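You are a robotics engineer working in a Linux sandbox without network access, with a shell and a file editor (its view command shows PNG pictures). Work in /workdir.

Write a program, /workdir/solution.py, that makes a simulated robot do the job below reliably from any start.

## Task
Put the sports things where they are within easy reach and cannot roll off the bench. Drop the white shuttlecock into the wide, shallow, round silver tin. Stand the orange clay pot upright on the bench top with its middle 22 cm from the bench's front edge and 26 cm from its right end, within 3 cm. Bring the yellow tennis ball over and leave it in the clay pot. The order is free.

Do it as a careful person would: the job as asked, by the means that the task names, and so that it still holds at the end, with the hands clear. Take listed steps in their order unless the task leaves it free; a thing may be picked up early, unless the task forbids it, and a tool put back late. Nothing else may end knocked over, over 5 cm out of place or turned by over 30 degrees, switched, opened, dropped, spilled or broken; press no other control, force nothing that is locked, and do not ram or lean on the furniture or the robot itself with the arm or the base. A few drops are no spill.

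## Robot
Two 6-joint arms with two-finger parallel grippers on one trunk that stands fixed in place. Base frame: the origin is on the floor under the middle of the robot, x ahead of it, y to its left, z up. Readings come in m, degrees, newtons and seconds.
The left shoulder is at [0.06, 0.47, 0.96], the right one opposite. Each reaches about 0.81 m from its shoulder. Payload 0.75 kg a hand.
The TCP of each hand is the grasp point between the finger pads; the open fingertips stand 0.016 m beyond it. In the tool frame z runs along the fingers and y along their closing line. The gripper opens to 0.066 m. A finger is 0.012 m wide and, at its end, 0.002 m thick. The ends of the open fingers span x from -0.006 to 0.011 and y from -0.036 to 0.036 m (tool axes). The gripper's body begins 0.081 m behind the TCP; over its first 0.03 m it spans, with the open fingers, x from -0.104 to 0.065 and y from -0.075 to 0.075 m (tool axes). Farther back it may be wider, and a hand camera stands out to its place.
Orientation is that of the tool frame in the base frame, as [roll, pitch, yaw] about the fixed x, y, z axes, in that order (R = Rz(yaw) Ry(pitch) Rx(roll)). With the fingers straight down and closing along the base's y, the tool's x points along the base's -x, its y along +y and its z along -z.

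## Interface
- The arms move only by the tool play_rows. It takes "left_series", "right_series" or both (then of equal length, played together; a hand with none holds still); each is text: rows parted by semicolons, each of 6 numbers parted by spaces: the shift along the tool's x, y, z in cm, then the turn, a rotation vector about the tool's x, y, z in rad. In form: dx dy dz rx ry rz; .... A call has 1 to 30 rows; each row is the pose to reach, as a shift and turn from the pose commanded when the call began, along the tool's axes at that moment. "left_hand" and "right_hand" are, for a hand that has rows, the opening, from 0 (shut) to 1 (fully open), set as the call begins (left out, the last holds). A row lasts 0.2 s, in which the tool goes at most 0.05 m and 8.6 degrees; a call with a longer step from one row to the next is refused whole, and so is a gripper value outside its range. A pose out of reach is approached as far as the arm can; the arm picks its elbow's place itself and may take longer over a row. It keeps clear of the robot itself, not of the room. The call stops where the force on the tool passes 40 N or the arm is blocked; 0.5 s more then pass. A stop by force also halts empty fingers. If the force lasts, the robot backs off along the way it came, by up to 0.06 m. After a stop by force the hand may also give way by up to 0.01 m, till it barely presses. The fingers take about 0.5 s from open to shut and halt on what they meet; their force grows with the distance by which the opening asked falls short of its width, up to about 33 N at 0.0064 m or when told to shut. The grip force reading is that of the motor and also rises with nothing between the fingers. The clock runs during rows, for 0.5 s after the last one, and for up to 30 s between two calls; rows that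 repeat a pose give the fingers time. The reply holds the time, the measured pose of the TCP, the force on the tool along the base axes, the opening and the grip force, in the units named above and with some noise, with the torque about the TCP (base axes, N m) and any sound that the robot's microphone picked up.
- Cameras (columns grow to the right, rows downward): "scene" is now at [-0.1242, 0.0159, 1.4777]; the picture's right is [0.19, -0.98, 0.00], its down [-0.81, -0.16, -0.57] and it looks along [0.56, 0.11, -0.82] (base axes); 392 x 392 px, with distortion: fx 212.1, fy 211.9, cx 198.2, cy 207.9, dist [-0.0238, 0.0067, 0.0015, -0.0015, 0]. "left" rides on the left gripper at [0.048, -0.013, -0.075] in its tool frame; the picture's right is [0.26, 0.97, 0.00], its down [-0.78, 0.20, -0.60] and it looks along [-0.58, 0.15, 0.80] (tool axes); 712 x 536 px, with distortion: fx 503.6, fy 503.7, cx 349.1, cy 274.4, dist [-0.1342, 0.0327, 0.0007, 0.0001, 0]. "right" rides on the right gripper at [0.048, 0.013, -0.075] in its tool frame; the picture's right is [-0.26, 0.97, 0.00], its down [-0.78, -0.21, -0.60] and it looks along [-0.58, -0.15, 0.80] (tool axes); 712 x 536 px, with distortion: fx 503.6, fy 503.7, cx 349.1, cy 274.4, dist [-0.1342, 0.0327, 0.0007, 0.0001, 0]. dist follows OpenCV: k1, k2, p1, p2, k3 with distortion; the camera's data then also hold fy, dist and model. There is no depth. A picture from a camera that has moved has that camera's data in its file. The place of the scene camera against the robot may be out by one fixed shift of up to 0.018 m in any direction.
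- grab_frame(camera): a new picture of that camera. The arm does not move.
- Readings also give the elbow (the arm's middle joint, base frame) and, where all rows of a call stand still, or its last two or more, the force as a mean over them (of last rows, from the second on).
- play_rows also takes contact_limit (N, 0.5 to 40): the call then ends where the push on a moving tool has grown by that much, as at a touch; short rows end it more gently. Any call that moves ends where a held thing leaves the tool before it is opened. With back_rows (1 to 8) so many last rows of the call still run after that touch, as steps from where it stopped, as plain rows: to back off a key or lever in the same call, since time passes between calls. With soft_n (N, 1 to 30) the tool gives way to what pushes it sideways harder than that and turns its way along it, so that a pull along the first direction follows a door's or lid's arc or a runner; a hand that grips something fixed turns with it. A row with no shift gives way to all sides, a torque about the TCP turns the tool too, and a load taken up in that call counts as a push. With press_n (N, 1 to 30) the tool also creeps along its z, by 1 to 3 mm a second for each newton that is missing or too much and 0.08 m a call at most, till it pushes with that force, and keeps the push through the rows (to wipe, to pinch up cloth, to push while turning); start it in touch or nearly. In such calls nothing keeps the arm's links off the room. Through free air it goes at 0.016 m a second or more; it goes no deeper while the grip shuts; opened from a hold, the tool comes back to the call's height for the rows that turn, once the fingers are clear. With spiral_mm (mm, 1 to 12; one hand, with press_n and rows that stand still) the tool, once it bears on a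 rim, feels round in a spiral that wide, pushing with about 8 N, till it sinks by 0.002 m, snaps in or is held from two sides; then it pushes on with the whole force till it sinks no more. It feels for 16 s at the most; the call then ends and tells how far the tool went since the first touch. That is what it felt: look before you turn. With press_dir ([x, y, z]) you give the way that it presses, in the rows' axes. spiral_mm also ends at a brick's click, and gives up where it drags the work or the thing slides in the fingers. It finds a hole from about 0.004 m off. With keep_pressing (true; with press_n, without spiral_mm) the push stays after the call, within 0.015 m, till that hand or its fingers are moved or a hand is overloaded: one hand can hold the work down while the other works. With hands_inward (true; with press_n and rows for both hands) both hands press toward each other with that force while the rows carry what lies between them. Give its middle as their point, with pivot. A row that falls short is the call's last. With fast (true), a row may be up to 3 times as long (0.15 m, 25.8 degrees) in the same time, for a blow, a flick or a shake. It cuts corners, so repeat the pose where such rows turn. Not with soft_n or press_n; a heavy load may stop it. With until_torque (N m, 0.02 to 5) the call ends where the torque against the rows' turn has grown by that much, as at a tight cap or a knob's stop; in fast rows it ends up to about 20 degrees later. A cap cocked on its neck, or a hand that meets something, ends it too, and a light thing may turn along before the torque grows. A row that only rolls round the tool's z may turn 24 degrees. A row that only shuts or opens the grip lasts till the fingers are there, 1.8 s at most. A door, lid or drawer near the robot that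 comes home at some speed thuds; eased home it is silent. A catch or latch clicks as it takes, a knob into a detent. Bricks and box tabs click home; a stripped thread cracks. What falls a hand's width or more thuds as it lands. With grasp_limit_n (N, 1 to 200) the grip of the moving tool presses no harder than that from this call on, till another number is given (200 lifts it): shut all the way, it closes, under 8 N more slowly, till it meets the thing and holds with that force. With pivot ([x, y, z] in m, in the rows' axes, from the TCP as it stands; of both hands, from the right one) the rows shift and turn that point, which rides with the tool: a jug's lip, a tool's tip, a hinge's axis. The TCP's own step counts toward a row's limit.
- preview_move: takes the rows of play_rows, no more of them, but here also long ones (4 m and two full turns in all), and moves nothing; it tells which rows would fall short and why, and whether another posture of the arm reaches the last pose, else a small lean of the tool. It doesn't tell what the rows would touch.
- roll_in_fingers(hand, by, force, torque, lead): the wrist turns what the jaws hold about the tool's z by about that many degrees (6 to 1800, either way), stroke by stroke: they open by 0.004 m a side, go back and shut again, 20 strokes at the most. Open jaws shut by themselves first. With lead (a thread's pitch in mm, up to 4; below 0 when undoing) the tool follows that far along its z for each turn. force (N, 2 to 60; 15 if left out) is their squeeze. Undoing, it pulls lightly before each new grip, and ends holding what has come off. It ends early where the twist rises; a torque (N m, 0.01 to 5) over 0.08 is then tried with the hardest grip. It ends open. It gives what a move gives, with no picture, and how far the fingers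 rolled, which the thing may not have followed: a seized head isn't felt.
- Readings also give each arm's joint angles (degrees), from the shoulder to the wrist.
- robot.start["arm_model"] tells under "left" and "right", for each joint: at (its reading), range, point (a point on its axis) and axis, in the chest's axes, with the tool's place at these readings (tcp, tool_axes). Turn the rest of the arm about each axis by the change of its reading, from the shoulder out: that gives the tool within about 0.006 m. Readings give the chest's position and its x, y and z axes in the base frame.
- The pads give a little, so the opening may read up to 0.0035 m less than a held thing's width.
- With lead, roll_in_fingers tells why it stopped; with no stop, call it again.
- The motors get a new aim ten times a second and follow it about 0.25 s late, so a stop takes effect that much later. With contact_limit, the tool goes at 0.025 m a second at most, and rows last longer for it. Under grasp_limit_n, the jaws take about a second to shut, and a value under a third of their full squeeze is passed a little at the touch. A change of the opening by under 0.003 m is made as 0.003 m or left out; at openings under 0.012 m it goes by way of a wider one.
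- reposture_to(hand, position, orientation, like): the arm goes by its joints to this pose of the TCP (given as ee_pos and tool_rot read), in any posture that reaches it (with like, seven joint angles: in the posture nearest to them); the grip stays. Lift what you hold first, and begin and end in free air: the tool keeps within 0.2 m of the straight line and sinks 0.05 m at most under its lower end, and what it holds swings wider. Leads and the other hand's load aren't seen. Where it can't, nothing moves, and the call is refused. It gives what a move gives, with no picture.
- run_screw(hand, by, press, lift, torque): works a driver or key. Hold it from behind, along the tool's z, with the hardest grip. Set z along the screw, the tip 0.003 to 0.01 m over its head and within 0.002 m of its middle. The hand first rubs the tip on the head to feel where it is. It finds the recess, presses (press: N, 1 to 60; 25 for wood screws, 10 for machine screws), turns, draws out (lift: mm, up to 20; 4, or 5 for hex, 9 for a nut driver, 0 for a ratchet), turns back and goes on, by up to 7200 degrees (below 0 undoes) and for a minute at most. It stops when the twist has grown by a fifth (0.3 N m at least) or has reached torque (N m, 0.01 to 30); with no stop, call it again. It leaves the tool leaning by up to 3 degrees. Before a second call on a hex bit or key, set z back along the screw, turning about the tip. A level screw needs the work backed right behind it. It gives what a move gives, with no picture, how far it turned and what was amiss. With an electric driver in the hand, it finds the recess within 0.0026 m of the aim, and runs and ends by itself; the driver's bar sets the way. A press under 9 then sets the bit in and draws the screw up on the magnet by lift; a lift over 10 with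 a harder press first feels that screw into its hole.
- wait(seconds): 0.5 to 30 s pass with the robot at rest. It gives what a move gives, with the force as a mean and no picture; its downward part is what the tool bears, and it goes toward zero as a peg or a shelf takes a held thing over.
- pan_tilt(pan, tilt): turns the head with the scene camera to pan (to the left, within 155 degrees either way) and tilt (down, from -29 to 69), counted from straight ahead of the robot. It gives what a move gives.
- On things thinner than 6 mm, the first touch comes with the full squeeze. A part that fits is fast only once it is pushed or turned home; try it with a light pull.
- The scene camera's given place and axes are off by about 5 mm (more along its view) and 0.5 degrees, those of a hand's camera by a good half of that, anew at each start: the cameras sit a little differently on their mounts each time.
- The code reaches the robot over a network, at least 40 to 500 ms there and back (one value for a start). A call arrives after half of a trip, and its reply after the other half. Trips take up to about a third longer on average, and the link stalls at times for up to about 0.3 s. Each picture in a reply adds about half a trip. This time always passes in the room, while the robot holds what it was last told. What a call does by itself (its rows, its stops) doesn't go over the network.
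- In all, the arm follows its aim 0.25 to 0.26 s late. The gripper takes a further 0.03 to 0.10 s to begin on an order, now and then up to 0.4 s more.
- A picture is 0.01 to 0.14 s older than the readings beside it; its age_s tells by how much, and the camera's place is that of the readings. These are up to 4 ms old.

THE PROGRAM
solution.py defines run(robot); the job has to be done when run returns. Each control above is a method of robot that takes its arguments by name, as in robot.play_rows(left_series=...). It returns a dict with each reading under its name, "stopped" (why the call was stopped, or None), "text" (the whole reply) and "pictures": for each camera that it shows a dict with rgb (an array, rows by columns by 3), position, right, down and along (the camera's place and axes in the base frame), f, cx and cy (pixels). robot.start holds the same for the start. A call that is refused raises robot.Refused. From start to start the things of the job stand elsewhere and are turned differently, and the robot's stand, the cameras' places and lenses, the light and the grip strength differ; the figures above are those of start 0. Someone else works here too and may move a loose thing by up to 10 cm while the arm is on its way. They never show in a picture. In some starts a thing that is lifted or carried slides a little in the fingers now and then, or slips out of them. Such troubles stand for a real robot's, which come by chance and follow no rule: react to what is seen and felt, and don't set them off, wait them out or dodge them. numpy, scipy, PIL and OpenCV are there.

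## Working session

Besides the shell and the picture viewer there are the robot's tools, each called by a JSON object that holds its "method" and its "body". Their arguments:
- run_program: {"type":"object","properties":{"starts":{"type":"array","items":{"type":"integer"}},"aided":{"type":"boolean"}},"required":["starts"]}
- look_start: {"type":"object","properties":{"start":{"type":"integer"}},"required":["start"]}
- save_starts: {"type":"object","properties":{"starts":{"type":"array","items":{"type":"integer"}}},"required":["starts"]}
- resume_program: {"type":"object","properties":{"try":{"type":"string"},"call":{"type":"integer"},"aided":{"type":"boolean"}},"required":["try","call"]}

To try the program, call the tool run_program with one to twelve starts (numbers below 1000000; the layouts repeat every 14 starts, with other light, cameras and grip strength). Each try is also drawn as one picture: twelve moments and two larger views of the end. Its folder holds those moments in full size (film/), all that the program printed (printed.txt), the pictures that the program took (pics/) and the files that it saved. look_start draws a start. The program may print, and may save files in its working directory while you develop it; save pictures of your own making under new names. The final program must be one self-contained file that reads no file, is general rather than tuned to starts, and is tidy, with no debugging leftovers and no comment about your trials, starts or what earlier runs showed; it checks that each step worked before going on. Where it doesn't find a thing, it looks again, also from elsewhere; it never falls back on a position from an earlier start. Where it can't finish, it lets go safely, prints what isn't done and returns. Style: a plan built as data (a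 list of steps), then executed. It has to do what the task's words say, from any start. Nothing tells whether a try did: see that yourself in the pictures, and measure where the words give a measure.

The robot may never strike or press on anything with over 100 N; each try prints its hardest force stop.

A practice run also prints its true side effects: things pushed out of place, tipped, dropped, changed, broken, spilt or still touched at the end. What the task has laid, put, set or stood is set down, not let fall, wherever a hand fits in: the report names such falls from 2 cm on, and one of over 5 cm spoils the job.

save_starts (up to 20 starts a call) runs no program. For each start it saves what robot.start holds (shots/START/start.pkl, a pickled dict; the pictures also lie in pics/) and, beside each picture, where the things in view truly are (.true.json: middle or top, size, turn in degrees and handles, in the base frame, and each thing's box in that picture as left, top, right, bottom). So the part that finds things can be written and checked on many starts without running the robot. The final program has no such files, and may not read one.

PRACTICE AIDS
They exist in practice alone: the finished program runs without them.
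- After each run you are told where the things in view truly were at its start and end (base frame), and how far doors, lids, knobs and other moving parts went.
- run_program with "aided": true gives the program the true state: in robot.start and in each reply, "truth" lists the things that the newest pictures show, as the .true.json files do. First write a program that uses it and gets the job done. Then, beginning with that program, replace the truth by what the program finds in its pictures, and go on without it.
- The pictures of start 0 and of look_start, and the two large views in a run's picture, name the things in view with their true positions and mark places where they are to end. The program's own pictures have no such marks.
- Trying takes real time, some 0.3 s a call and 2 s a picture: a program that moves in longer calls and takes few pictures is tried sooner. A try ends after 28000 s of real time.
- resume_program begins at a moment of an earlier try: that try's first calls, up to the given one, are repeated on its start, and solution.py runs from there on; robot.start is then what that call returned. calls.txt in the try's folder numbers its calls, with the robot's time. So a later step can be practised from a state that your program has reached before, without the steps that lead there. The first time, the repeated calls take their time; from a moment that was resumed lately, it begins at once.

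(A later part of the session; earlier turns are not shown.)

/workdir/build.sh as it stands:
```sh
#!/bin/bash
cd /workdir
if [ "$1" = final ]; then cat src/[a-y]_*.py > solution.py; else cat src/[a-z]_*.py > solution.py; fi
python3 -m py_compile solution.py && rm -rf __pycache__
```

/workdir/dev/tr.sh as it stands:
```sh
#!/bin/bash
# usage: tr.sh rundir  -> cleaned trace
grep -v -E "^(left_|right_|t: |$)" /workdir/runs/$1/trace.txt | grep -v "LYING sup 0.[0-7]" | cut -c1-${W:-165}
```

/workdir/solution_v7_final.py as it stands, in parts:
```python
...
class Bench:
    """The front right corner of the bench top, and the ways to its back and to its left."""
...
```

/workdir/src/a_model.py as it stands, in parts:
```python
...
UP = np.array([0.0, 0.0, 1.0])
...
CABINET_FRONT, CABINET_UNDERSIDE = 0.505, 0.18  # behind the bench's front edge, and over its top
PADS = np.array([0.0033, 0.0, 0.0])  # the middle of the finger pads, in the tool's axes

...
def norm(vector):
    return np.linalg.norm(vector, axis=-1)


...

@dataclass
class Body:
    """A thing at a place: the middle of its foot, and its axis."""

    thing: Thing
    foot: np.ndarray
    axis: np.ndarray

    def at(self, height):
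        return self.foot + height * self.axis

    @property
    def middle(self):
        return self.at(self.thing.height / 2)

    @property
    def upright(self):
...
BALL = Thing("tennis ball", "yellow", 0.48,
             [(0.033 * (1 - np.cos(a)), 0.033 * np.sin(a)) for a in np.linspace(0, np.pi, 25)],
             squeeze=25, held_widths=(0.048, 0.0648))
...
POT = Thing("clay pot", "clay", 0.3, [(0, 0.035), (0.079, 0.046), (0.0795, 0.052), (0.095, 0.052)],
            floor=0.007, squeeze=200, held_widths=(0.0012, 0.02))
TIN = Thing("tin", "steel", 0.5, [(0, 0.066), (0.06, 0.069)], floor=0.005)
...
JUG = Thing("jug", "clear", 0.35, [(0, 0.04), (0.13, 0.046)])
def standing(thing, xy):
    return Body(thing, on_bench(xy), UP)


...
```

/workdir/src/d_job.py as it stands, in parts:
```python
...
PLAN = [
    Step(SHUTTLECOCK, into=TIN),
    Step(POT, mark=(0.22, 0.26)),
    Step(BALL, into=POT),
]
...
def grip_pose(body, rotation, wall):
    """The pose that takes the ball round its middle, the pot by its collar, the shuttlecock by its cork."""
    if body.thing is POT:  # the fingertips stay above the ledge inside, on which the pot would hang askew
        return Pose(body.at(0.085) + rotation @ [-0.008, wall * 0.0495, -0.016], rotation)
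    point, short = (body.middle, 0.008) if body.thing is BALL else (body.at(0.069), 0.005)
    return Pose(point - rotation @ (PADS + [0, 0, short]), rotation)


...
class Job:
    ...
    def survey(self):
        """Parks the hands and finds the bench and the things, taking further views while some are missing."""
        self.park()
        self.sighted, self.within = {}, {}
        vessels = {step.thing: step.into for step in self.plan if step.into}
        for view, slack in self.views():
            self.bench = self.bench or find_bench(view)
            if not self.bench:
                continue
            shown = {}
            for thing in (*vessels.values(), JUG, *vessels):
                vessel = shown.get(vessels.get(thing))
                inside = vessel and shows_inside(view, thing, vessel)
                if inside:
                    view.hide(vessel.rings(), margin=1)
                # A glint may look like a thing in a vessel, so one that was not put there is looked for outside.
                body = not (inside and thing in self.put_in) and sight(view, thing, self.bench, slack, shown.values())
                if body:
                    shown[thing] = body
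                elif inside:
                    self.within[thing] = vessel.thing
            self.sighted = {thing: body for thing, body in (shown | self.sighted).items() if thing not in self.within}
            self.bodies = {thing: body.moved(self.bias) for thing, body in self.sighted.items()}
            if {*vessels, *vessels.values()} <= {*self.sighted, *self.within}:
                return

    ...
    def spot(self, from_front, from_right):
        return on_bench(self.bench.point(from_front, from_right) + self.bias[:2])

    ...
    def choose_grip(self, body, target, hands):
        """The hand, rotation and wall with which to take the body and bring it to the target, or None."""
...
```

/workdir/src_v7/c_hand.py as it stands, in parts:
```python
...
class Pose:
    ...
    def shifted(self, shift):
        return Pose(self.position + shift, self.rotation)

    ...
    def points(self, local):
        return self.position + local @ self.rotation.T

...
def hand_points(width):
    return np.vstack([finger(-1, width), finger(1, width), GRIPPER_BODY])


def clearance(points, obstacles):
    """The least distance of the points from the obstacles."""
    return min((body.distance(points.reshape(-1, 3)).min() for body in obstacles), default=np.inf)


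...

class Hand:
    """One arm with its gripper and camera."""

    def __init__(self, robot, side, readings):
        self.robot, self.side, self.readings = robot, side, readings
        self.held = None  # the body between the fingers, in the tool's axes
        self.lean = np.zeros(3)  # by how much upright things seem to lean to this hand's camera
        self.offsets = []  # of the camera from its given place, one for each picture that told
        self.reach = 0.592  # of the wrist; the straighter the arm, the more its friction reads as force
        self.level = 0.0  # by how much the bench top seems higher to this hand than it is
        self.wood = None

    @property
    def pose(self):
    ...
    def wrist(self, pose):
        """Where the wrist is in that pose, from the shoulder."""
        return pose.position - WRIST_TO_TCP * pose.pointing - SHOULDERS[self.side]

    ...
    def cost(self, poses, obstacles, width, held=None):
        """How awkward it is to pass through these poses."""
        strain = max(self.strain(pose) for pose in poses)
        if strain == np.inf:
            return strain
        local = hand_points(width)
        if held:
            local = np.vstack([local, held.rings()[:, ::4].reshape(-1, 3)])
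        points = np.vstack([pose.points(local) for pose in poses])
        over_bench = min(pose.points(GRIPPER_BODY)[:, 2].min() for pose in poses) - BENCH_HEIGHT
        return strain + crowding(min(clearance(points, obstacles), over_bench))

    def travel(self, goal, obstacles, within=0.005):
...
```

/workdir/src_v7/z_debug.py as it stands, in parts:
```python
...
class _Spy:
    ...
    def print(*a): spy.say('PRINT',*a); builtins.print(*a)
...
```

```bash
cd /workdir && ./build.sh final && d=$(ls -d runs/* | tail -1) && echo $d && cat $d/printed.txt && bash dev/tr.sh $(basename $d) | grep -v "search\|inside\|PIC" | head -90
```

```text
runs/028_start6001
Setback: no hand can take the clay pot where it is
Setback: no hand can take the clay pot where it is
Setback: no hand can take the clay pot where it is
Setback: no hand can take the clay pot where it is
Setback: no hand can take the clay pot where it is
Setback: no hand can take the clay pot where it is
Setback: no hand can take the clay pot where it is
Not done: clay pot onto its mark; tennis ball into the clay pot
> survey
    fit tin's mouth   sup 0.82 view 1.00 at [573.  169.8 890. ] chg [-1.1  1.6  0. ] lean [0. 0.] err [18.   4.8  0. ]
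    fit clay pot   sup 1.00 view 1.00 at [ 716.9 -273.6  907.5] chg [-5.2  2.2  0. ] lean [0. 0.] err [27.9 -4.6  0.5]
    fit jug   sup 1.00 view 1.00 at [566.1   4.1 925. ] chg [-8.  -0.1  0. ] lean [0. 0.]
    fit tennis ball   sup 1.00 view 1.00 at [409.  104.2 893. ] chg [-1.1 -0.   0. ] lean [0. 0.] err [14.   2.2  0. ]
    mark [421.2 -96.5] bias [0. 0. 0.]
> attempt clay pot onto its mark
> set_aside
> pick_up
> approach
PRINT Setback: no hand can take the clay pot where it is
> survey
    fit tin's mouth   sup 0.81 view 1.00 at [573.4 169.9 890. ] chg [-0.7  1.7  0. ] lean [0. 0.] err [18.4  4.9  0. ]
    fit clay pot   sup 1.00 view 1.00 at [ 716.  -273.1  907.5] chg [-6.1  2.7  0. ] lean [0. 0.] err [27.  -4.1  0.5]
    fit jug   sup 1.00 view 1.00 at [566.7   3.4 925. ] chg [-7.4 -0.8  0. ] lean [0. 0.]
    fit tennis ball   sup 1.00 view 1.00 at [408.6 104.1 893. ] chg [-1.4 -0.1  0. ] lean [0. 0.] err [13.6  2.1  0. ]
    mark [421.2 -96.5] bias [0. 0. 0.]
> attempt clay pot onto its mark
> set_aside
> pick_up
> approach
PRINT Setback: no hand can take the clay pot where it is
> survey
    fit tin's mouth   sup 0.82 view 1.00 at [573.3 169.2 890. ] chg [-0.7  1.   0. ] lean [0. 0.] err [18.3  4.2  0. ]
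    fit clay pot   sup 1.00 view 1.00 at [ 714.6 -274.   907.5] chg [-11.5   5.8   0. ] lean [0. 0.] err [25.6 -5.   0.5]
    fit jug   sup 0.99 view 1.00 at [566.    3.9 925. ] chg [-8.1 -0.3  0. ] lean [0. 0.]
    fit tennis ball   sup 1.00 view 1.00 at [408.8 103.6 893. ] chg [-1.2 -0.6  0. ] lean [0. 0.] err [13.8  1.6  0. ]
    mark [421.2 -96.5] bias [0. 0. 0.]
> attempt clay pot onto its mark
> set_aside
> pick_up
> approach
PRINT Setback: no hand can take the clay pot where it is
> survey
    fit tin's mouth   sup 0.81 view 1.00 at [573.1 169.9 890. ] chg [-1.   1.7  0. ] lean [0. 0.] err [18.1  4.9  0. ]
    fit clay pot   sup 1.00 view 1.00 at [ 716.2 -274.   907.5] chg [-9.9  5.8  0. ] lean [0. 0.] err [27.2 -5.   0.5]
    fit jug   sup 0.99 view 1.00 at [565.9   3.3 925. ] chg [-8.2 -0.9  0. ] lean [0. 0.]
    fit tennis ball   sup 1.00 view 1.00 at [409.1 103.4 893. ] chg [-1.  -0.8  0. ] lean [0. 0.] err [14.1  1.4  0. ]
    mark [421.2 -96.5] bias [0. 0. 0.]
> attempt clay pot onto its mark
> set_aside
> pick_up
> approach
PRINT Setback: no hand can take the clay pot where it is
> survey
    fit tin's mouth   sup 0.81 view 1.00 at [572.6 169.6 890. ] chg [-1.4  1.4  0. ] lean [0. 0.] err [17.6  4.6  0. ]
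    fit clay pot   sup 1.00 view 1.00 at [ 715.4 -273.6  907.5] chg [-6.6  6.2  0. ] lean [0. 0.] err [26.4 -4.6  0.5]
    fit jug   sup 1.00 view 1.00 at [566.1   3.7 925. ] chg [-8.  -0.5  0. ] lean [0. 0.]
    fit tennis ball   sup 1.00 view 1.00 at [408.7 103.9 893. ] chg [-1.3 -0.3  0. ] lean [0. 0.] err [13.7  1.9  0. ]
    mark [421.2 -96.5] bias [0. 0. 0.]
> attempt clay pot onto its mark
> set_aside
> pick_up
> approach
PRINT Setback: no hand can take the clay pot where it is
> survey
    fit tin's mouth   sup 0.82 view 1.00 at [572.8 168.8 890. ] chg [-1.2  0.6  0. ] lean [0. 0.] err [17.8  3.8  0. ]
    fit clay pot   sup 1.00 view 1.00 at [ 716.  -273.1  907.5] chg [-10.1   6.7   0. ] lean [0. 0.] err [27.  -4.1  0.5]
    fit jug   sup 0.98 view 1.00 at [566.2   3.3 925. ] chg [-7.9 -0.9  0. ] lean [0. 0.]
    fit tennis ball   sup 1.00 view 1.00 at [408.6 103.8 893. ] chg [-1.5 -0.4  0. ] lean [0. 0.] err [13.6  1.8  0. ]
    mark [421.2 -96.5] bias [0. 0. 0.]
> attempt clay pot onto its mark
> set_aside
> pick_up
> approach
PRINT Setback: no hand can take the clay pot where it is
> survey
    fit tin's mouth   sup 0.81 view 1.00 at [572.5 169.3 890. ] chg [-1.5  1.1  0. ] lean [0. 0.] err [17.5  4.3  0. ]
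    fit clay pot   sup 1.00 view 1.00 at [ 715.6 -273.5  907.5] chg [-6.4  2.3  0. ] lean [0. 0.] err [26.6 -4.5  0.5]
    fit jug   sup 0.98 view 1.00 at [565.7   4.1 925. ] chg [-8.4 -0.1  0. ] lean [0. 0.]
    fit tennis ball   sup 1.00 view 1.00 at [409.  103.5 893. ] chg [-1.1 -0.7  0. ] lean [0. 0.] err [14.   1.5  0. ]
    mark [421.2 -96.5] bias [0. 0. 0.]
> attempt clay pot onto its mark
> set_aside
> pick_up
> approach
PRINT Setback: no hand can take the clay pot where it is
> survey
    fit tin's mouth   sup 0.81 view 1.00 at [573.2 169.4 890. ] chg [-0.9  1.2  0. ] lean [0. 0.] err [18.2  4.4  0. ]
    fit clay pot   sup 1.00 view 1.00 at [ 717.3 -273.6  907.5] chg [-4.8  2.2  0. ] lean [0. 0.] err [28.3 -4.6  0.5]
    fit jug   sup 1.00 view 1.00 at [565.    3.5 925. ] chg [-9.1 -0.7  0. ] lean [0. 0.]
    fit tennis ball   sup 1.00 view 1.00 at [409.2 104.3 893. ] chg [-0.9  0.1  0. ] lean [0. 0.] err [14.2  2.3  0. ]
    mark [421.2 -96.5] bias [0. 0. 0.]
> attempt tennis ball into the clay pot
> set_aside
> pick_up
> approach
  #1 t111 l n19 d [-168.3 -407.   154.4] p [ 386.8  146.5 1009.2] F [-15.7, 16.0, -8.1] T0.35 w 0.0656 0.0 s527 
    fit tennis ball   sup 0.99 view 0.82 at [390.3 101.  894.8] chg [-18.9  -3.3   1.8] lean [-0.5  0.3] err [-4.7 -1.   1.8]
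    fit tennis ball   sup 0.99 view 0.82 at [390.1 100.8 894.8] chg [0.9 0.6 1.8] lean [-0.5  0.2] err [-4.9 -1.2  1.8]
```

```bash
cd /workdir && cp src_v7/*.py src/ && python3 - <<'E'
def sub(p,old,new):
    s=open(p).read(); assert s.count(old)==1,(p,old,s.count(old)); open(p,'w').write(s.replace(old,new))
sub('src/a_model.py','PADS = np.array(','''CABINET_FRONT, CABINET_UNDERSIDE = 0.5, 0.18  # behind the bench's front edge, and over its top
PADS = np.array(''')
sub('src/c_hand.py','''class Hand:
''','''@dataclass
class Cabinets:
    """The wall cabinets that overhang the bench: a point on their lower front edge, and the way to the wall."""

    edge: np.ndarray
    back: np.ndarray

    def crowding(self, points):
        """The cost of passing these points. It stays finite, as the head may see a far thing too far back."""
        gaps = self.edge - points
        room = np.maximum(gaps[:, :2] @ self.back, gaps[:, 2]).min()
        return 6 * max(1 - room / 0.035, 0) ** 2


class Hand:
''')
sub('src/c_hand.py','''        self.wood = None
''','''        self.wood = None
        self.cabinets = None  # known once the bench is found
''')
sub('src/c_hand.py','''        return strain + crowding(min(clearance(points, obstacles), over_bench))
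''','''        overhang = self.cabinets.crowding(points) if self.cabinets else 0
        return strain + overhang + crowding(min(clearance(points, obstacles), over_bench))
''')
sub('src/d_job.py','''                continue
            shown = {}
''','''                continue
            for hand in self.hands.values():
                hand.cabinets = Cabinets(self.spot(CABINET_FRONT, 0.2) + CABINET_UNDERSIDE * UP, self.bench.axes[0])
            shown = {}
''')
E
./build.sh final; diff solution_v7_final.py solution.py; awk 'length>120' solution.py | wc -l
cat > dev/t35.py <<'E'
exec(open('/workdir/dev/load.py').read())
from multiprocessing import Pool
class R: start={}
# bench centre y, tin, pot, jug, ball (true starts of the layouts with a far pot)
L=[(0.35,(0.555,0.165),(0.615,-0.215),(0.54,0.003),(0.395,0.102)),(0.4,(0.549,0.19),(0.618,-0.191),(0.569,0.03),(0.358,0.117)),
   (0.3,(0.52,0.116),(0.617,-0.253),(0.54,-0.044),(0.422,-0.007)),(0.35,(0.483,0.182),(0.609,-0.183),(0.566,-0.02),(0.462,0.048)),
   (0.4,(0.461,0.232),(0.567,-0.125),(0.54,0.062),(0.374,0.1))]
def one(a):
    (yc,tin,pot,jug,ball),ang=a
    p=np.array(pot)+(0 if ang is None else 0.1*np.array([np.cos(np.radians(ang)),np.sin(np.radians(ang))])); p[0]=min(p[0],0.7); p[1]=max(p[1],yc-0.7+0.04)
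    if norm(p-jug)<0.105: return None
    out='%.2f %4s pot %.3f %.3f'%(yc,ang,*p)
    for cab,err in ((False,0.015),(True,0.0),(True,0.015)):
        j=Job(R,PLAN); j.bench=Bench(np.array([0.19,yc-0.7]),np.eye(2))
        j.bodies={t:standing(t,xy) for t,xy in ((TIN,tin),(POT,p+[err,0]),(JUG,jug),(BALL,ball))}
        for h in j.hands.values(): h.cabinets=Cabinets(j.spot(CABINET_FRONT,0.2)+CABINET_UNDERSIDE*UP,j.bench.axes[0]) if cab else None
        c=j.choose_grip(j.bodies[POT],j.spot(.22,.26),j.hands.values())
        if not c: out+=' | '+'NONE'.ljust(38); continue
        h,r,w=c; g=grip_pose(standing(POT,p),r,w); pts=np.vstack([q.points(hand_points(0.066)) for q in (g,g.shifted(0.03*UP))])
        out+=' | %s t%2.0f y%4.0f w%2d cab%4.0f jug%4.0f s%3.0f'%(h.side[0],np.degrees(np.arccos(-r[2,2])),np.degrees(np.arctan2(-r[0,1],r[1,1])),w,1000*np.maximum(0.69-pts[:,0],1.04-pts[:,2]).min(),1000*clearance(pts,[j.bodies[JUG]]),1000*norm(h.wrist(g)))
    return out
if __name__=='__main__':
    with Pool(2) as p:
        for l in p.imap(one,list(product(L,(None,-60,-30,0,30,60,90)))):
            if l: print(l,flush=True)
E
OMP_NUM_THREADS=1 OPENBLAS_NUM_THREADS=1 timeout 560 python3 dev/t35.py
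```

```text
20a21
> CABINET_FRONT, CABINET_UNDERSIDE = 0.5, 0.18  # behind the bench's front edge, and over its top
473a475,488
> @dataclass
> class Cabinets:
>     """The wall cabinets that overhang the bench: a point on their lower front edge, and the way to the wall."""
> 
>     edge: np.ndarray
>     back: np.ndarray
> 
>     def crowding(self, points):
>         """The cost of passing these points. It stays finite, as the head may see a far thing too far back."""
>         gaps = self.edge - points
>         room = np.maximum(gaps[:, :2] @ self.back, gaps[:, 2]).min()
>         return 6 * max(1 - room / 0.035, 0) ** 2
> 
> 
484a500
>         self.cabinets = None  # known once the bench is found
585c601,602
<         return strain + crowding(min(clearance(points, obstacles), over_bench))
---
>         overhang = self.cabinets.crowding(points) if self.cabinets else 0
>         return strain + overhang + crowding(min(clearance(points, obstacles), over_bench))
809a827,828
>             for hand in self.hands.values():
>                 hand.cabinets = Cabinets(self.spot(CABINET_FRONT, 0.2) + CABINET_UNDERSIDE * UP, self.bench.axes[0])
0
0.35 None pot 0.615 -0.215 | r t35 y  24 w-1 cab   5 jug 103 s523 | r t35 y  25 w 1 cab  46 jug  75 s523 | r t35 y  24 w 1 cab  46 jug  74 s524
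0.35  -60 pot 0.665 -0.302 | r t35 y  30 w 1 cab  -1 jug 103 s529 | r t40 y  46 w 1 cab  19 jug 103 s513 | r t50 y  30 w 1 cab  33 jug 103 s478
0.35  -30 pot 0.700 -0.265 | r t45 y   2 w-1 cab -28 jug 103 s537 | r t50 y  33 w 1 cab  -1 jug 103 s521 | r t50 y  32 w 1 cab  -1 jug 103 s521
0.35    0 pot 0.700 -0.215 | r t50 y   6 w-1 cab -20 jug 103 s537 | r t50 y  37 w 1 cab   0 jug 103 s537 | r t50 y  36 w 1 cab   0 jug 103 s537
0.35   30 pot 0.700 -0.165 | r t50 y  10 w-1 cab -25 jug 103 s557 | r t50 y  40 w 1 cab  -1 jug  69 s557 | r t50 y  40 w 1 cab  -1 jug  69 s557
0.35   60 pot 0.665 -0.128 | r t50 y  14 w-1 cab   4 jug  82 s543 | r t50 y  44 w 1 cab  30 jug  35 s543 | r t50 y  44 w 1 cab  31 jug  35 s543
0.35   90 pot 0.615 -0.115 | r t40 y  17 w-1 cab  25 jug  63 s541 | r t40 y   3 w-1 cab  43 jug  45 s542 | r t45 y   2 w-1 cab  58 jug  44 s528
0.40 None pot 0.618 -0.191 | r t35 y  11 w-1 cab  17 jug 103 s525 | r t35 y  27 w 1 cab  44 jug  81 s535 | r t35 y  41 w 1 cab  54 jug 103 s525
0.40  -60 pot 0.668 -0.260 | r t40 y   4 w-1 cab -11 jug 103 s526 | r t50 y  19 w 1 cab  27 jug 103 s503 | r t50 y  34 w 1 cab  32 jug 103 s493
0.40  -30 pot 0.700 -0.241 | r t50 y  34 w 1 cab  -0 jug 103 s528 | r t50 y  35 w 1 cab  -0 jug 103 s528 | r t50 y  34 w 1 cab  -0 jug 103 s528
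0.40    0 pot 0.700 -0.191 | r t50 y  38 w 1 cab   1 jug 103 s546 | r t50 y  39 w 1 cab   0 jug 103 s546 | r t50 y  38 w 1 cab   1 jug 103 s546
0.40   30 pot 0.700 -0.141 | r t50 y  12 w-1 cab -28 jug 103 s567 | r t50 y  42 w 1 cab  -3 jug  66 s567 | r t50 y  42 w 1 cab  -2 jug  66 s567
0.40   60 pot 0.668 -0.104 | r t50 y  15 w-1 cab  -1 jug  81 s557 | r t50 y  46 w 1 cab  26 jug  31 s557 | r t50 y  45 w 1 cab  27 jug  30 s557
0.40   90 pot 0.618 -0.091 | r t45 y  18 w-1 cab  33 jug  69 s539 | r t45 y  19 w-1 cab  32 jug  69 s539 | r t50 y  18 w-1 cab  45 jug  68 s523
0.30 None pot 0.617 -0.253 | r t35 y  21 w-1 cab   6 jug 103 s510 | r t30 y  21 w 1 cab  30 jug  65 s529 | r t35 y  36 w 1 cab  51 jug  80 s501
0.30  -60 pot 0.667 -0.340 | r t35 y  27 w 1 cab  -5 jug 103 s522 | r t45 y  42 w 1 cab  25 jug 103 s491 | r t50 y  27 w 1 cab  30 jug 103 s472
0.30  -30 pot 0.700 -0.303 | r t45 y  -1 w-1 cab -25 jug 103 s526 | r t50 y  30 w 1 cab  -2 jug 103 s511 | r t50 y  29 w 1 cab  -2 jug 103 s511
0.30    0 pot 0.700 -0.253 | r t45 y   3 w-1 cab -29 jug 103 s540 | r t50 y  34 w 1 cab  -0 jug  96 s525 | r t50 y  33 w 1 cab  -1 jug  95 s525
0.30   30 pot 0.700 -0.203 | r t50 y   7 w-1 cab -21 jug 103 s542 | r t50 y  38 w 1 cab   1 jug  59 s542 | r t50 y  37 w 1 cab   1 jug  58 s542
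0.30   60 pot 0.667 -0.166 | r t45 y  11 w-1 cab  -7 jug  71 s543 | r t45 y  42 w 1 cab  25 jug  27 s543 | r t50 y  41 w 1 cab  31 jug  27 s527
0.30   90 pot 0.617 -0.153 | r t35 y  14 w-1 cab  14 jug  50 s541 | r t35 y  -0 w-1 cab  32 jug  34 s541 | r t40 y  -1 w-1 cab  45 jug  32 s526
0.35 None pot 0.609 -0.183 | r t35 y  42 w 1 cab  64 jug  48 s521 | r t35 y  28 w 1 cab  54 jug  29 s531 | r t35 y  42 w 1 cab  64 jug  48 s521
0.35  -60 pot 0.659 -0.270 | r t35 y   3 w-1 cab -14 jug 103 s532 | r t35 y  48 w 1 cab  18 jug 103 s532 | r t50 y  33 w 1 cab  38 jug 103 s482
0.35  -30 pot 0.696 -0.233 | r t45 y   5 w-1 cab -27 jug 103 s543 | r t50 y  35 w 1 cab   4 jug  93 s527 | r t50 y  35 w 1 cab   4 jug  92 s527
0.35    0 pot 0.700 -0.183 | r t50 y   9 w-1 cab -23 jug 103 s549 | r t50 y  39 w 1 cab  -0 jug  56 s549 | r t50 y  39 w 1 cab   0 jug  56 s549
0.35   30 pot 0.696 -0.133 | r t50 y  12 w-1 cab -24 jug  63 s567 | r t50 y  43 w 1 cab   1 jug  22 s567 | r t50 y  42 w 1 cab   2 jug  22 s567
0.35   60 pot 0.659 -0.096 | r t50 y  16 w-1 cab   7 jug  24 s554 | r t50 y  17 w-1 cab   6 jug  25 s554 | r t50 y   1 w-1 cab  28 jug   5 s559
0.40 None pot 0.567 -0.125 | r t35 y  33 w-1 cab  45 jug 103 s525 | r t35 y  34 w-1 cab  44 jug 103 s525 | r t35 y  33 w 1 cab 100 jug  64 s526
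0.40  -60 pot 0.617 -0.212 | r t35 y  24 w 1 cab  44 jug 103 s527 | r t35 y  25 w 1 cab  44 jug 103 s526 | r t35 y  39 w 1 cab  54 jug 103 s516
0.40  -30 pot 0.654 -0.175 | r t45 y  11 w-1 cab   7 jug 103 s528 | r t40 y  41 w 1 cab  28 jug 103 s545 | r t50 y  26 w 1 cab  43 jug 100 s522
0.40    0 pot 0.667 -0.125 | r t50 y  14 w-1 cab   2 jug 103 s546 | r t50 y  45 w 1 cab  28 jug  84 s546 | r t50 y  44 w 1 cab  29 jug  83 s546
0.40   30 pot 0.654 -0.075 | r t50 y  18 w-1 cab  10 jug  90 s561 | r t50 y  49 w 1 cab  38 jug  40 s561 | r t50 y  48 w 1 cab  39 jug  39 s561
0.40   60 pot 0.617 -0.038 | r t50 y  22 w-1 cab  42 jug  55 s552 | r t50 y  23 w-1 cab  41 jug  56 s553 | r t50 y  22 w-1 cab  42 jug  55 s552
```

```bash
cd /workdir && sed -i 's|return 6 \* max(1 - room / 0.035, 0) \*\* 2|return 3 * max(1 - room / 0.035, 0) ** 2|' src/c_hand.py && grep -n "room / 0.035" src/c_hand.py && OMP_NUM_THREADS=1 OPENBLAS_NUM_THREADS=1 timeout 560 python3 dev/t35.py | cut -d'|' -f1,3,4; ./build.sh
```

```text
94:        return 3 * max(1 - room / 0.035, 0) ** 2
0.35 None pot 0.615 -0.215 | r t35 y  25 w 1 cab  46 jug  75 s523 | r t35 y  24 w 1 cab  46 jug  74 s524
0.35  -60 pot 0.665 -0.302 | r t35 y  46 w 1 cab  10 jug 103 s529 | r t50 y  30 w 1 cab  33 jug 103 s478
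0.35  -30 pot 0.700 -0.265 | r t50 y  33 w 1 cab  -1 jug 103 s521 | r t50 y  32 w 1 cab  -1 jug 103 s521
0.35    0 pot 0.700 -0.215 | r t50 y  37 w 1 cab   0 jug 103 s537 | r t50 y  36 w 1 cab   0 jug 103 s537
0.35   30 pot 0.700 -0.165 | r t50 y  40 w 1 cab  -1 jug  69 s557 | r t50 y  40 w 1 cab  -1 jug  69 s557
0.35   60 pot 0.665 -0.128 | r t50 y  44 w 1 cab  30 jug  35 s543 | r t50 y  44 w 1 cab  31 jug  35 s543
0.35   90 pot 0.615 -0.115 | r t40 y  18 w-1 cab  24 jug  64 s541 | r t45 y  17 w-1 cab  38 jug  64 s524
0.40 None pot 0.618 -0.191 | r t35 y  27 w 1 cab  44 jug  81 s535 | r t35 y  41 w 1 cab  54 jug 103 s525
0.40  -60 pot 0.668 -0.260 | r t40 y  49 w 1 cab  14 jug 103 s528 | r t50 y  34 w 1 cab  32 jug 103 s493
0.40  -30 pot 0.700 -0.241 | r t50 y  35 w 1 cab  -0 jug 103 s528 | r t50 y  34 w 1 cab  -0 jug 103 s528
0.40    0 pot 0.700 -0.191 | r t50 y  39 w 1 cab   0 jug 103 s546 | r t50 y  38 w 1 cab   1 jug 103 s546
0.40   30 pot 0.700 -0.141 | r t50 y  42 w 1 cab  -3 jug  66 s567 | r t50 y  42 w 1 cab  -2 jug  66 s567
0.40   60 pot 0.668 -0.104 | r t50 y  46 w 1 cab  26 jug  31 s557 | r t50 y  45 w 1 cab  27 jug  30 s557
0.40   90 pot 0.618 -0.091 | r t45 y  19 w-1 cab  32 jug  69 s539 | r t50 y  18 w-1 cab  45 jug  68 s523
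0.30 None pot 0.617 -0.253 | r t30 y  21 w 1 cab  30 jug  65 s529 | r t35 y  21 w 1 cab  42 jug  65 s511
0.30  -60 pot 0.667 -0.340 | r t40 y  42 w 1 cab  15 jug 103 s506 | r t45 y  42 w 1 cab  25 jug 103 s491
0.30  -30 pot 0.700 -0.303 | r t50 y  30 w 1 cab  -2 jug 103 s511 | r t50 y  29 w 1 cab  -2 jug 103 s511
0.30    0 pot 0.700 -0.253 | r t50 y  34 w 1 cab  -0 jug  96 s525 | r t50 y  33 w 1 cab  -1 jug  95 s525
0.30   30 pot 0.700 -0.203 | r t50 y  38 w 1 cab   1 jug  59 s542 | r t50 y  37 w 1 cab   1 jug  58 s542
0.30   60 pot 0.667 -0.166 | r t45 y  42 w 1 cab  25 jug  27 s543 | r t50 y  41 w 1 cab  31 jug  27 s527
0.30   90 pot 0.617 -0.153 | r t35 y  -0 w-1 cab  32 jug  34 s541 | r t40 y  -1 w-1 cab  45 jug  32 s526
0.35 None pot 0.609 -0.183 | r t35 y  28 w 1 cab  54 jug  29 s531 | r t35 y  42 w 1 cab  64 jug  48 s521
0.35  -60 pot 0.659 -0.270 | r t35 y  48 w 1 cab  18 jug 103 s532 | r t45 y  33 w 1 cab  29 jug 103 s498
0.35  -30 pot 0.696 -0.233 | r t50 y  35 w 1 cab   4 jug  93 s527 | r t50 y  35 w 1 cab   4 jug  92 s527
0.35    0 pot 0.700 -0.183 | r t50 y  39 w 1 cab  -0 jug  56 s549 | r t50 y  39 w 1 cab   0 jug  56 s549
0.35   30 pot 0.696 -0.133 | r t50 y  43 w 1 cab   1 jug  22 s567 | r t50 y  42 w 1 cab   2 jug  22 s567
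0.35   60 pot 0.659 -0.096 | r t50 y  17 w-1 cab   6 jug  25 s554 | r t50 y  16 w-1 cab   7 jug  24 s554
0.40 None pot 0.567 -0.125 | r t35 y  34 w-1 cab  44 jug 103 s525 | r t35 y  33 w 1 cab 100 jug  64 s526
0.40  -60 pot 0.617 -0.212 | r t35 y  25 w 1 cab  44 jug 103 s526 | r t35 y  39 w 1 cab  54 jug 103 s516
0.40  -30 pot 0.654 -0.175 | r t40 y  41 w 1 cab  28 jug 103 s545 | r t45 y  41 w 1 cab  38 jug 103 s528
0.40    0 pot 0.667 -0.125 | r t50 y  45 w 1 cab  28 jug  84 s546 | r t50 y  44 w 1 cab  29 jug  83 s546
0.40   30 pot 0.654 -0.075 | r t50 y  49 w 1 cab  38 jug  40 s561 | r t50 y  48 w 1 cab  39 jug  39 s561
0.40   60 pot 0.617 -0.038 | r t50 y  23 w-1 cab  41 jug  56 s553 | r t50 y  22 w-1 cab  42 jug  55 s552
```

{"method": "resume_program", "body": {"try": "025_start6001", "call": 52, "aided": true}}

```text
start 6001: the program ran to its end; ended at 260 s after 107 calls; force stops 0; side effects: none; picture: runs/029_start6001/film.png
truly, at the start (base frame, m): shuttlecock middle [0.417, 0.211, 0.902], turned 47.0 degrees; chain bath tin middle [0.555, 0.165, 0.89], turned -3.0 degrees; clay pot middle [0.615, -0.215, 0.907], turned -49.0 degrees; parts bench top top [0.43, 0.35, 0.86], turned -90.0 degrees; tennis ball middle [0.395, 0.102, 0.893], turned 1.0 degrees; oil measuring jug middle [0.54, 0.003, 0.925], turned -90.0 degrees; shop rag middle [0.47, 0.351, 0.861], its own corners [[0.339, 0.385, 0.861], [0.34, 0.383, 0.863], [0.575, 0.43, 0.863], [0.575, 0.432, 0.861]], 52% lying open
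truly, at the end (base frame, m): shuttlecock middle [0.558, 0.171, 0.906], turned 55.0 degrees; chain bath tin middle [0.555, 0.165, 0.89], turned -3.0 degrees; clay pot middle [0.415, -0.093, 0.907], turned -42.0 degrees; parts bench top top [0.43, 0.35, 0.86], turned -90.0 degrees; tennis ball middle [0.415, -0.094, 0.898], turned -16.0 degrees; empty soda can middle [0.31, 0.7, 0.921], turned -90.0 degrees; wax pad middle [0.288, 0.625, 0.874]; wax tin middle [0.29, 0.49, 0.873], turned -90.0 degrees; empty soda can middle [0.31, 0.8, 0.921], turned -90.0 degrees; parts scale tare button middle [0.444, 0.775, 0.879], slid to -0.0 (shut 0.0, open 0.002); shop rag middle [0.47, 0.351, 0.861], its own corners [[0.339, 0.385, 0.861], [0.34, 0.383, 0.863], [0.575, 0.43, 0.863], [0.575, 0.432, 0.861]], 52% lying open; drill press chuck guard middle [0.395, -0.807, 1.208], turned to 0.0 degrees (shut 0.0, open 100.0)
truly, parts that move: parts scale tare button slides from 0 (shut) to 2 (open) mm: -0 at the start, -0 to -0 on the way, -0 at the end; drill press chuck guard turns from 0 (shut) to 100 (open) degrees: 0 at the start, 0 to 0 on the way, 0 at the end; drill press chuck turns from 0 (shut) to 360 (open) degrees: 0 at the start, 0 to 0 on the way, 0 at the end; drill press quill slides from 0 (shut) to 80 (open) mm: -0 at the start, -0 to -0 on the way, -0 at the end; M12 x 50 drawer slides from 0 (shut) to 115 (open) mm: 0 at the start, 0 to 0 on the way, 0 at the end; M12 x 40 drawer slides from 0 (shut) to 115 (open) mm: 0 at the start, 0 to 0 on the way, 0 at the end; M10 x 50 drawer slides from 0 (shut) to 115 (open) mm: 0 at the start, 0 to 0 on the way, 0 at the end; M10 x 40 drawer slides from 0 (shut) to 115 (open) mm: 0 at the start, 0 to 0 on the way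, 0 at the end
All done.
```

```bash
cd /workdir && ./build.sh final && d=$(ls -d runs/* | tail -1) && echo $d && cat $d/printed.txt && bash dev/tr.sh $(basename $d) | grep -v "search\|inside\|PIC" | head -70
```

```text
runs/029_start6001
All done.
> survey
    fit tin's mouth   sup 0.82 view 1.00 at [573.  169.8 890. ] chg [-0.8  1.6  0. ] lean [0. 0.] err [18.   4.8  0. ]
    fit clay pot   sup 1.00 view 1.00 at [ 716.9 -273.5  907.5] chg [-4.9  2.3  0. ] lean [0. 0.] err [27.9 -4.5  0.5]
    fit jug   sup 1.00 view 1.00 at [566.5   4.3 925. ] chg [-7.3  0.1  0. ] lean [0. 0.]
    fit tennis ball   sup 1.00 view 1.00 at [409.2 104.3 893. ] chg [-0.6  0.1  0. ] lean [0. 0.] err [14.2  2.3  0. ]
    mark [421.1 -96.4] bias [0. 0. 0.]
> attempt clay pot onto its mark
> pick_up
> approach
  #1 t97 r n12 d [ -98.2 -118.1  110.9] p [ 314.7 -520.9 1048.3] F [-0.5, 1.4, 5.0] T0.13 w 0.066 0.1 s280 
    fit clay pot   sup 0.99 view 1.00 at [ 689.2 -282.1  909.2] chg [-27.6  -8.6   1.7] lean [ 2.8 -2.1] err [  0.2 -13.1   2.2]
    fit clay pot   sup 0.99 view 1.00 at [ 689.2 -281.8  909.6] chg [-71.7 -44.3   2.1] lean [ 2.7 -2.1] err [  0.2 -12.8   2.6]
  #2 t100 r n2 d [ 12.4   7.  -10. ] p [ 300.4 -523.8 1041.3] F [10.2, -7.9, 2.6] T0.39 w 0.066 0.0 s274 
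    fit clay pot   sup 0.97 view 1.00 at [ 689.5 -283.8  909.6] chg [ 0.3 -2.  -0. ] lean [ 0.2 -0. ] err [  0.5 -14.8   2.6]
    fit clay pot   sup 0.97 view 1.00 at [ 689.5 -284.   909.9] chg [-7.7 -6.3  0.4] lean [0.3 0. ] err [  0.5 -15.    2.9]
    choice right tilt 50 yaw 32 1
> watch_others
    fit tennis ball held  sup 1.00 view 1.00 at [409.1 104.2 893. ] chg [-0.  -0.1  0. ] lean [0. 0.] err [14.1  2.2  0. ]
  #3 t107 r n30 d [-213.9   46.7  323.1] p [ 599.2 -283.1  995.2] F [-16.8, -4.9, -1.6] T0.36 w 0.066 0.2 s455 
  #4 t109 r n4 d [-20.6   1.5  23.2] p [ 624.9 -264.4  995.1] F [-16.6, -4.4, -1.0] T0.25 w 0.066 0.0 s482 
    fit clay pot   sup 1.00 view 0.40 at [ 689.7 -276.6  905.6] chg [ 0.2  7.2 -3.9] lean [-0.2  2.3] err [ 0.7 -7.6 -1.4]
    fit clay pot   sup 1.00 view 0.38 at [ 689.3 -276.8  905.6] chg [-0.2  7.  -3.9] lean [-0.1  2.3] err [ 0.3 -7.8 -1.4]
> watch_others
    fit tennis ball held  sup 1.00 view 1.00 at [408.8 104.6 893. ] chg [-0.4  0.3  0. ] lean [0. 0.] err [13.8  2.6  0. ]
  #5 t112 r n9 d [ 0.3  5.1 34.7] p [ 644.3 -247.   971.7] F [-18.4, -6.0, 1.1] T0.38 w 0.066 0.1 s496 
    fit clay pot   sup 1.00 view 0.21 at [ 694.1 -274.5  904.1] chg [ 4.4  2.1 -1.6] lean [ 1.1 -0.5] err [ 5.1 -5.5 -2.9]
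    fit clay pot   sup 1.00 view 0.21 at [ 692.8 -275.   905.2] chg [ 3.2  1.6 -0.4] lean [0.7 0.1] err [ 3.8 -6.  -1.8]
> watch_others
    fit tennis ball held  sup 1.00 view 1.00 at [409.5 104.  893. ] chg [ 0.3 -0.4  0. ] lean [0. 0.] err [14.5  2.   0. ]
  #6 t115 r n7 d [-2.9 -0.1 24.8] p [ 662.6 -236.4  958.5] F [-20.7, -7.2, -1.2] T0.22 w 0.066 0.1 s512 
  #7 t118 r n6 d [0. 0. 0.] p [ 662.7 -234.5  958. ] F [-19.1, -4.0, -0.2] T0.26 w 0.0059 32.9 s513 
  #8 t120 r n8 d [-21.5   0.3 -18. ] p [ 662.4 -235.4  964.3] F [-8.4, -2.9, -7.7] T0.31 w 0.0059 33.5 s519 
      TRUTH clay pot [0.687, -0.271, 0.915] tilt 2
  #9 t122 r n6 d [-16.7   0.9 -13.9] p [ 663.  -233.8  972.8] F [15.2, 4.3, -6.8] T0.46 w 0.0059 32.6 s521 
      TRUTH clay pot [0.688, -0.269, 0.923] tilt 2
  #10 t123 r n4 d [-9.5 -0.2 -9.2] p [ 663.  -234.2  985.3] F [10.5, 3.8, -8.4] T0.14 w 0.0059 33.1 s521 
      TRUTH clay pot [0.689, -0.269, 0.936] tilt 2
    fit clay pot held  sup 0.00 view 0.06 at [ 694.2 -274.2  931.2] chg [0. 0. 0.] lean [0. 0.] err [ 5.2 -5.2 -4.8]
> put_down
  #11 t125 r n6 d [ 19.   50.5 -21.8] p [ 613.8 -205.6  991.1] F [22.8, 9.5, -4.0] T0.13 w 0.0059 33.7 s487 
      TRUTH clay pot [0.643, -0.239, 0.943] tilt 2
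  #12 t127 r n6 d [ 22.8  52.  -18.6] p [ 560.5 -178.9  986.1] F [20.2, 8.1, -4.7] T0.47 w 0.0059 33.3 s454 
      TRUTH clay pot [0.591, -0.21, 0.938] tilt 2
  #13 t129 r n6 d [ 15.4  53.1 -17.9] p [ 509.  -151.1  986.9] F [18.3, 10.2, -4.1] T0.48 w 0.0059 32.4 s428 
      TRUTH clay pot [0.541, -0.18, 0.94] tilt 2
  #14 t131 r n6 d [ 14.2  54.  -15. ] p [ 458.9 -123.5  986. ] F [16.3, 11.0, -4.7] T0.48 w 0.0059 32.9 s406 
      TRUTH clay pot [0.492, -0.15, 0.94] tilt 3
  #15 t133 r n6 d [ 11.8  55.7 -14.4] p [407.3 -95.  987. ] F [10.6, 12.9, -7.3] T0.17 w 0.0059 33.0 s389 
      TRUTH clay pot [0.441, -0.119, 0.94] tilt 2
  #16 t135 r n6 d [ 11.2  55.6 -11.9] p [356.  -66.5 986.3] F [7.9, 12.3, -6.4] T0.45 w 0.0059 32.8 s381 
      TRUTH clay pot [0.391, -0.088, 0.941] tilt 2
    fit clay pot held  sup 0.00 view 0.07 at [398.1 -96.8 933.3] chg [0. 0. 0.] lean [0. 0.] err [ 8.1 -8.8 -6.7]
  #17 t136 r n4 d [ 9.3 -0.7  7.6] p [355.4 -67.3 983.3] F [4.5, 10.1, 0.6] T0.40 w 0.0059 33.1 s376 
      TRUTH clay pot [0.39, -0.088, 0.937] tilt 2
  #18 t138 r n4 d [ 8.8 -0.7  8.2] p [357.  -68.1 981.7] F [-3.6, 0.9, 2.7] T0.34 w 0.0059 32.6 s376 
  #19 t139 r n4 d [9.1 0.9 7.8] p [358.5 -67.7 970.7] F [0.7, 1.9, 3.6] T0.39 w 0.0059 32.9 s375 
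      TRUTH clay pot [0.393, -0.088, 0.924] tilt 2
  #20 t141 r n4 d [9.8 1.9 7. ] p [356.2 -67.3 958.5] F [0.0, 1.3, 3.8] T0.38 w 0.0059 33.0 s370 
      TRUTH clay pot [0.39, -0.087, 0.912] tilt 2
> let_go tilt 50
  #21 t143 r n6 d [0. 0. 0.] p [354.6 -67.3 956.8] F [-2.8, -0.6, 2.7] T0.33 w 0.0299 0.0 s370 
      TRUTH clay pot [0.389, -0.088, 0.907] tilt 0
  #22 t146 r n10 d [-16.8  -0.  -36.3] p [345.3 -77.4 980.2] F [8.7, 11.2, -4.9] T0.37 w 0.0299 0.0 s369 
  #23 t147 r n4 d [ -7.6  -0.1 -10.9] p [342.4 -80.3 992.7] F [7.3, 9.5, -5.6] T0.30 w 0.0299 0.1 s368 
  #24 t149 r n6 d [ -2.7  -0.4 -61.4] p [ 312.3 -114.1 1037.7] F [9.3, 12.4, -0.8] T0.35 w 0.0299 0.0 s351 
  #25 t151 r n6 d [0. 0. 0.] p [ 312.1 -114.5 1037.5] F [9.5, 11.8, 0.6] T0.30 w 0.066 0.1 s350 
> survey
  #26 t154 r n14 d [  87.9 -124.5 -281.8] p [ 219.4 -403.3 1149. ] F [0.4, 1.9, -9.8] T0.37 w 0.066 0.0 s426 
    fit tin's mouth   sup 0.82 view 1.00 at [573.2 169.3 890. ] chg [-0.6  1.1  0. ] lean [0. 0.] err [18.2  4.3  0. ]
    fit clay pot   sup 1.00 view 1.00 at [402.  -90.  907.5] chg [-3.8  1.7  0. ] lean [0. 0.] err [13.  -2.   0.5]
```

```bash
cd /workdir && ./build.sh final && rm -rf src_v8 && cp -r src src_v8 && cp solution.py solution_v8_final.py && md5sum solution.py && wc -l solution.py && awk 'length>120' solution.py | wc -l && grep -c "_Spy\|pickle" solution.py
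```

```text
205fb7c17cb0eb44ac6e718969e4b181  solution.py
1104 solution.py
0
0
```

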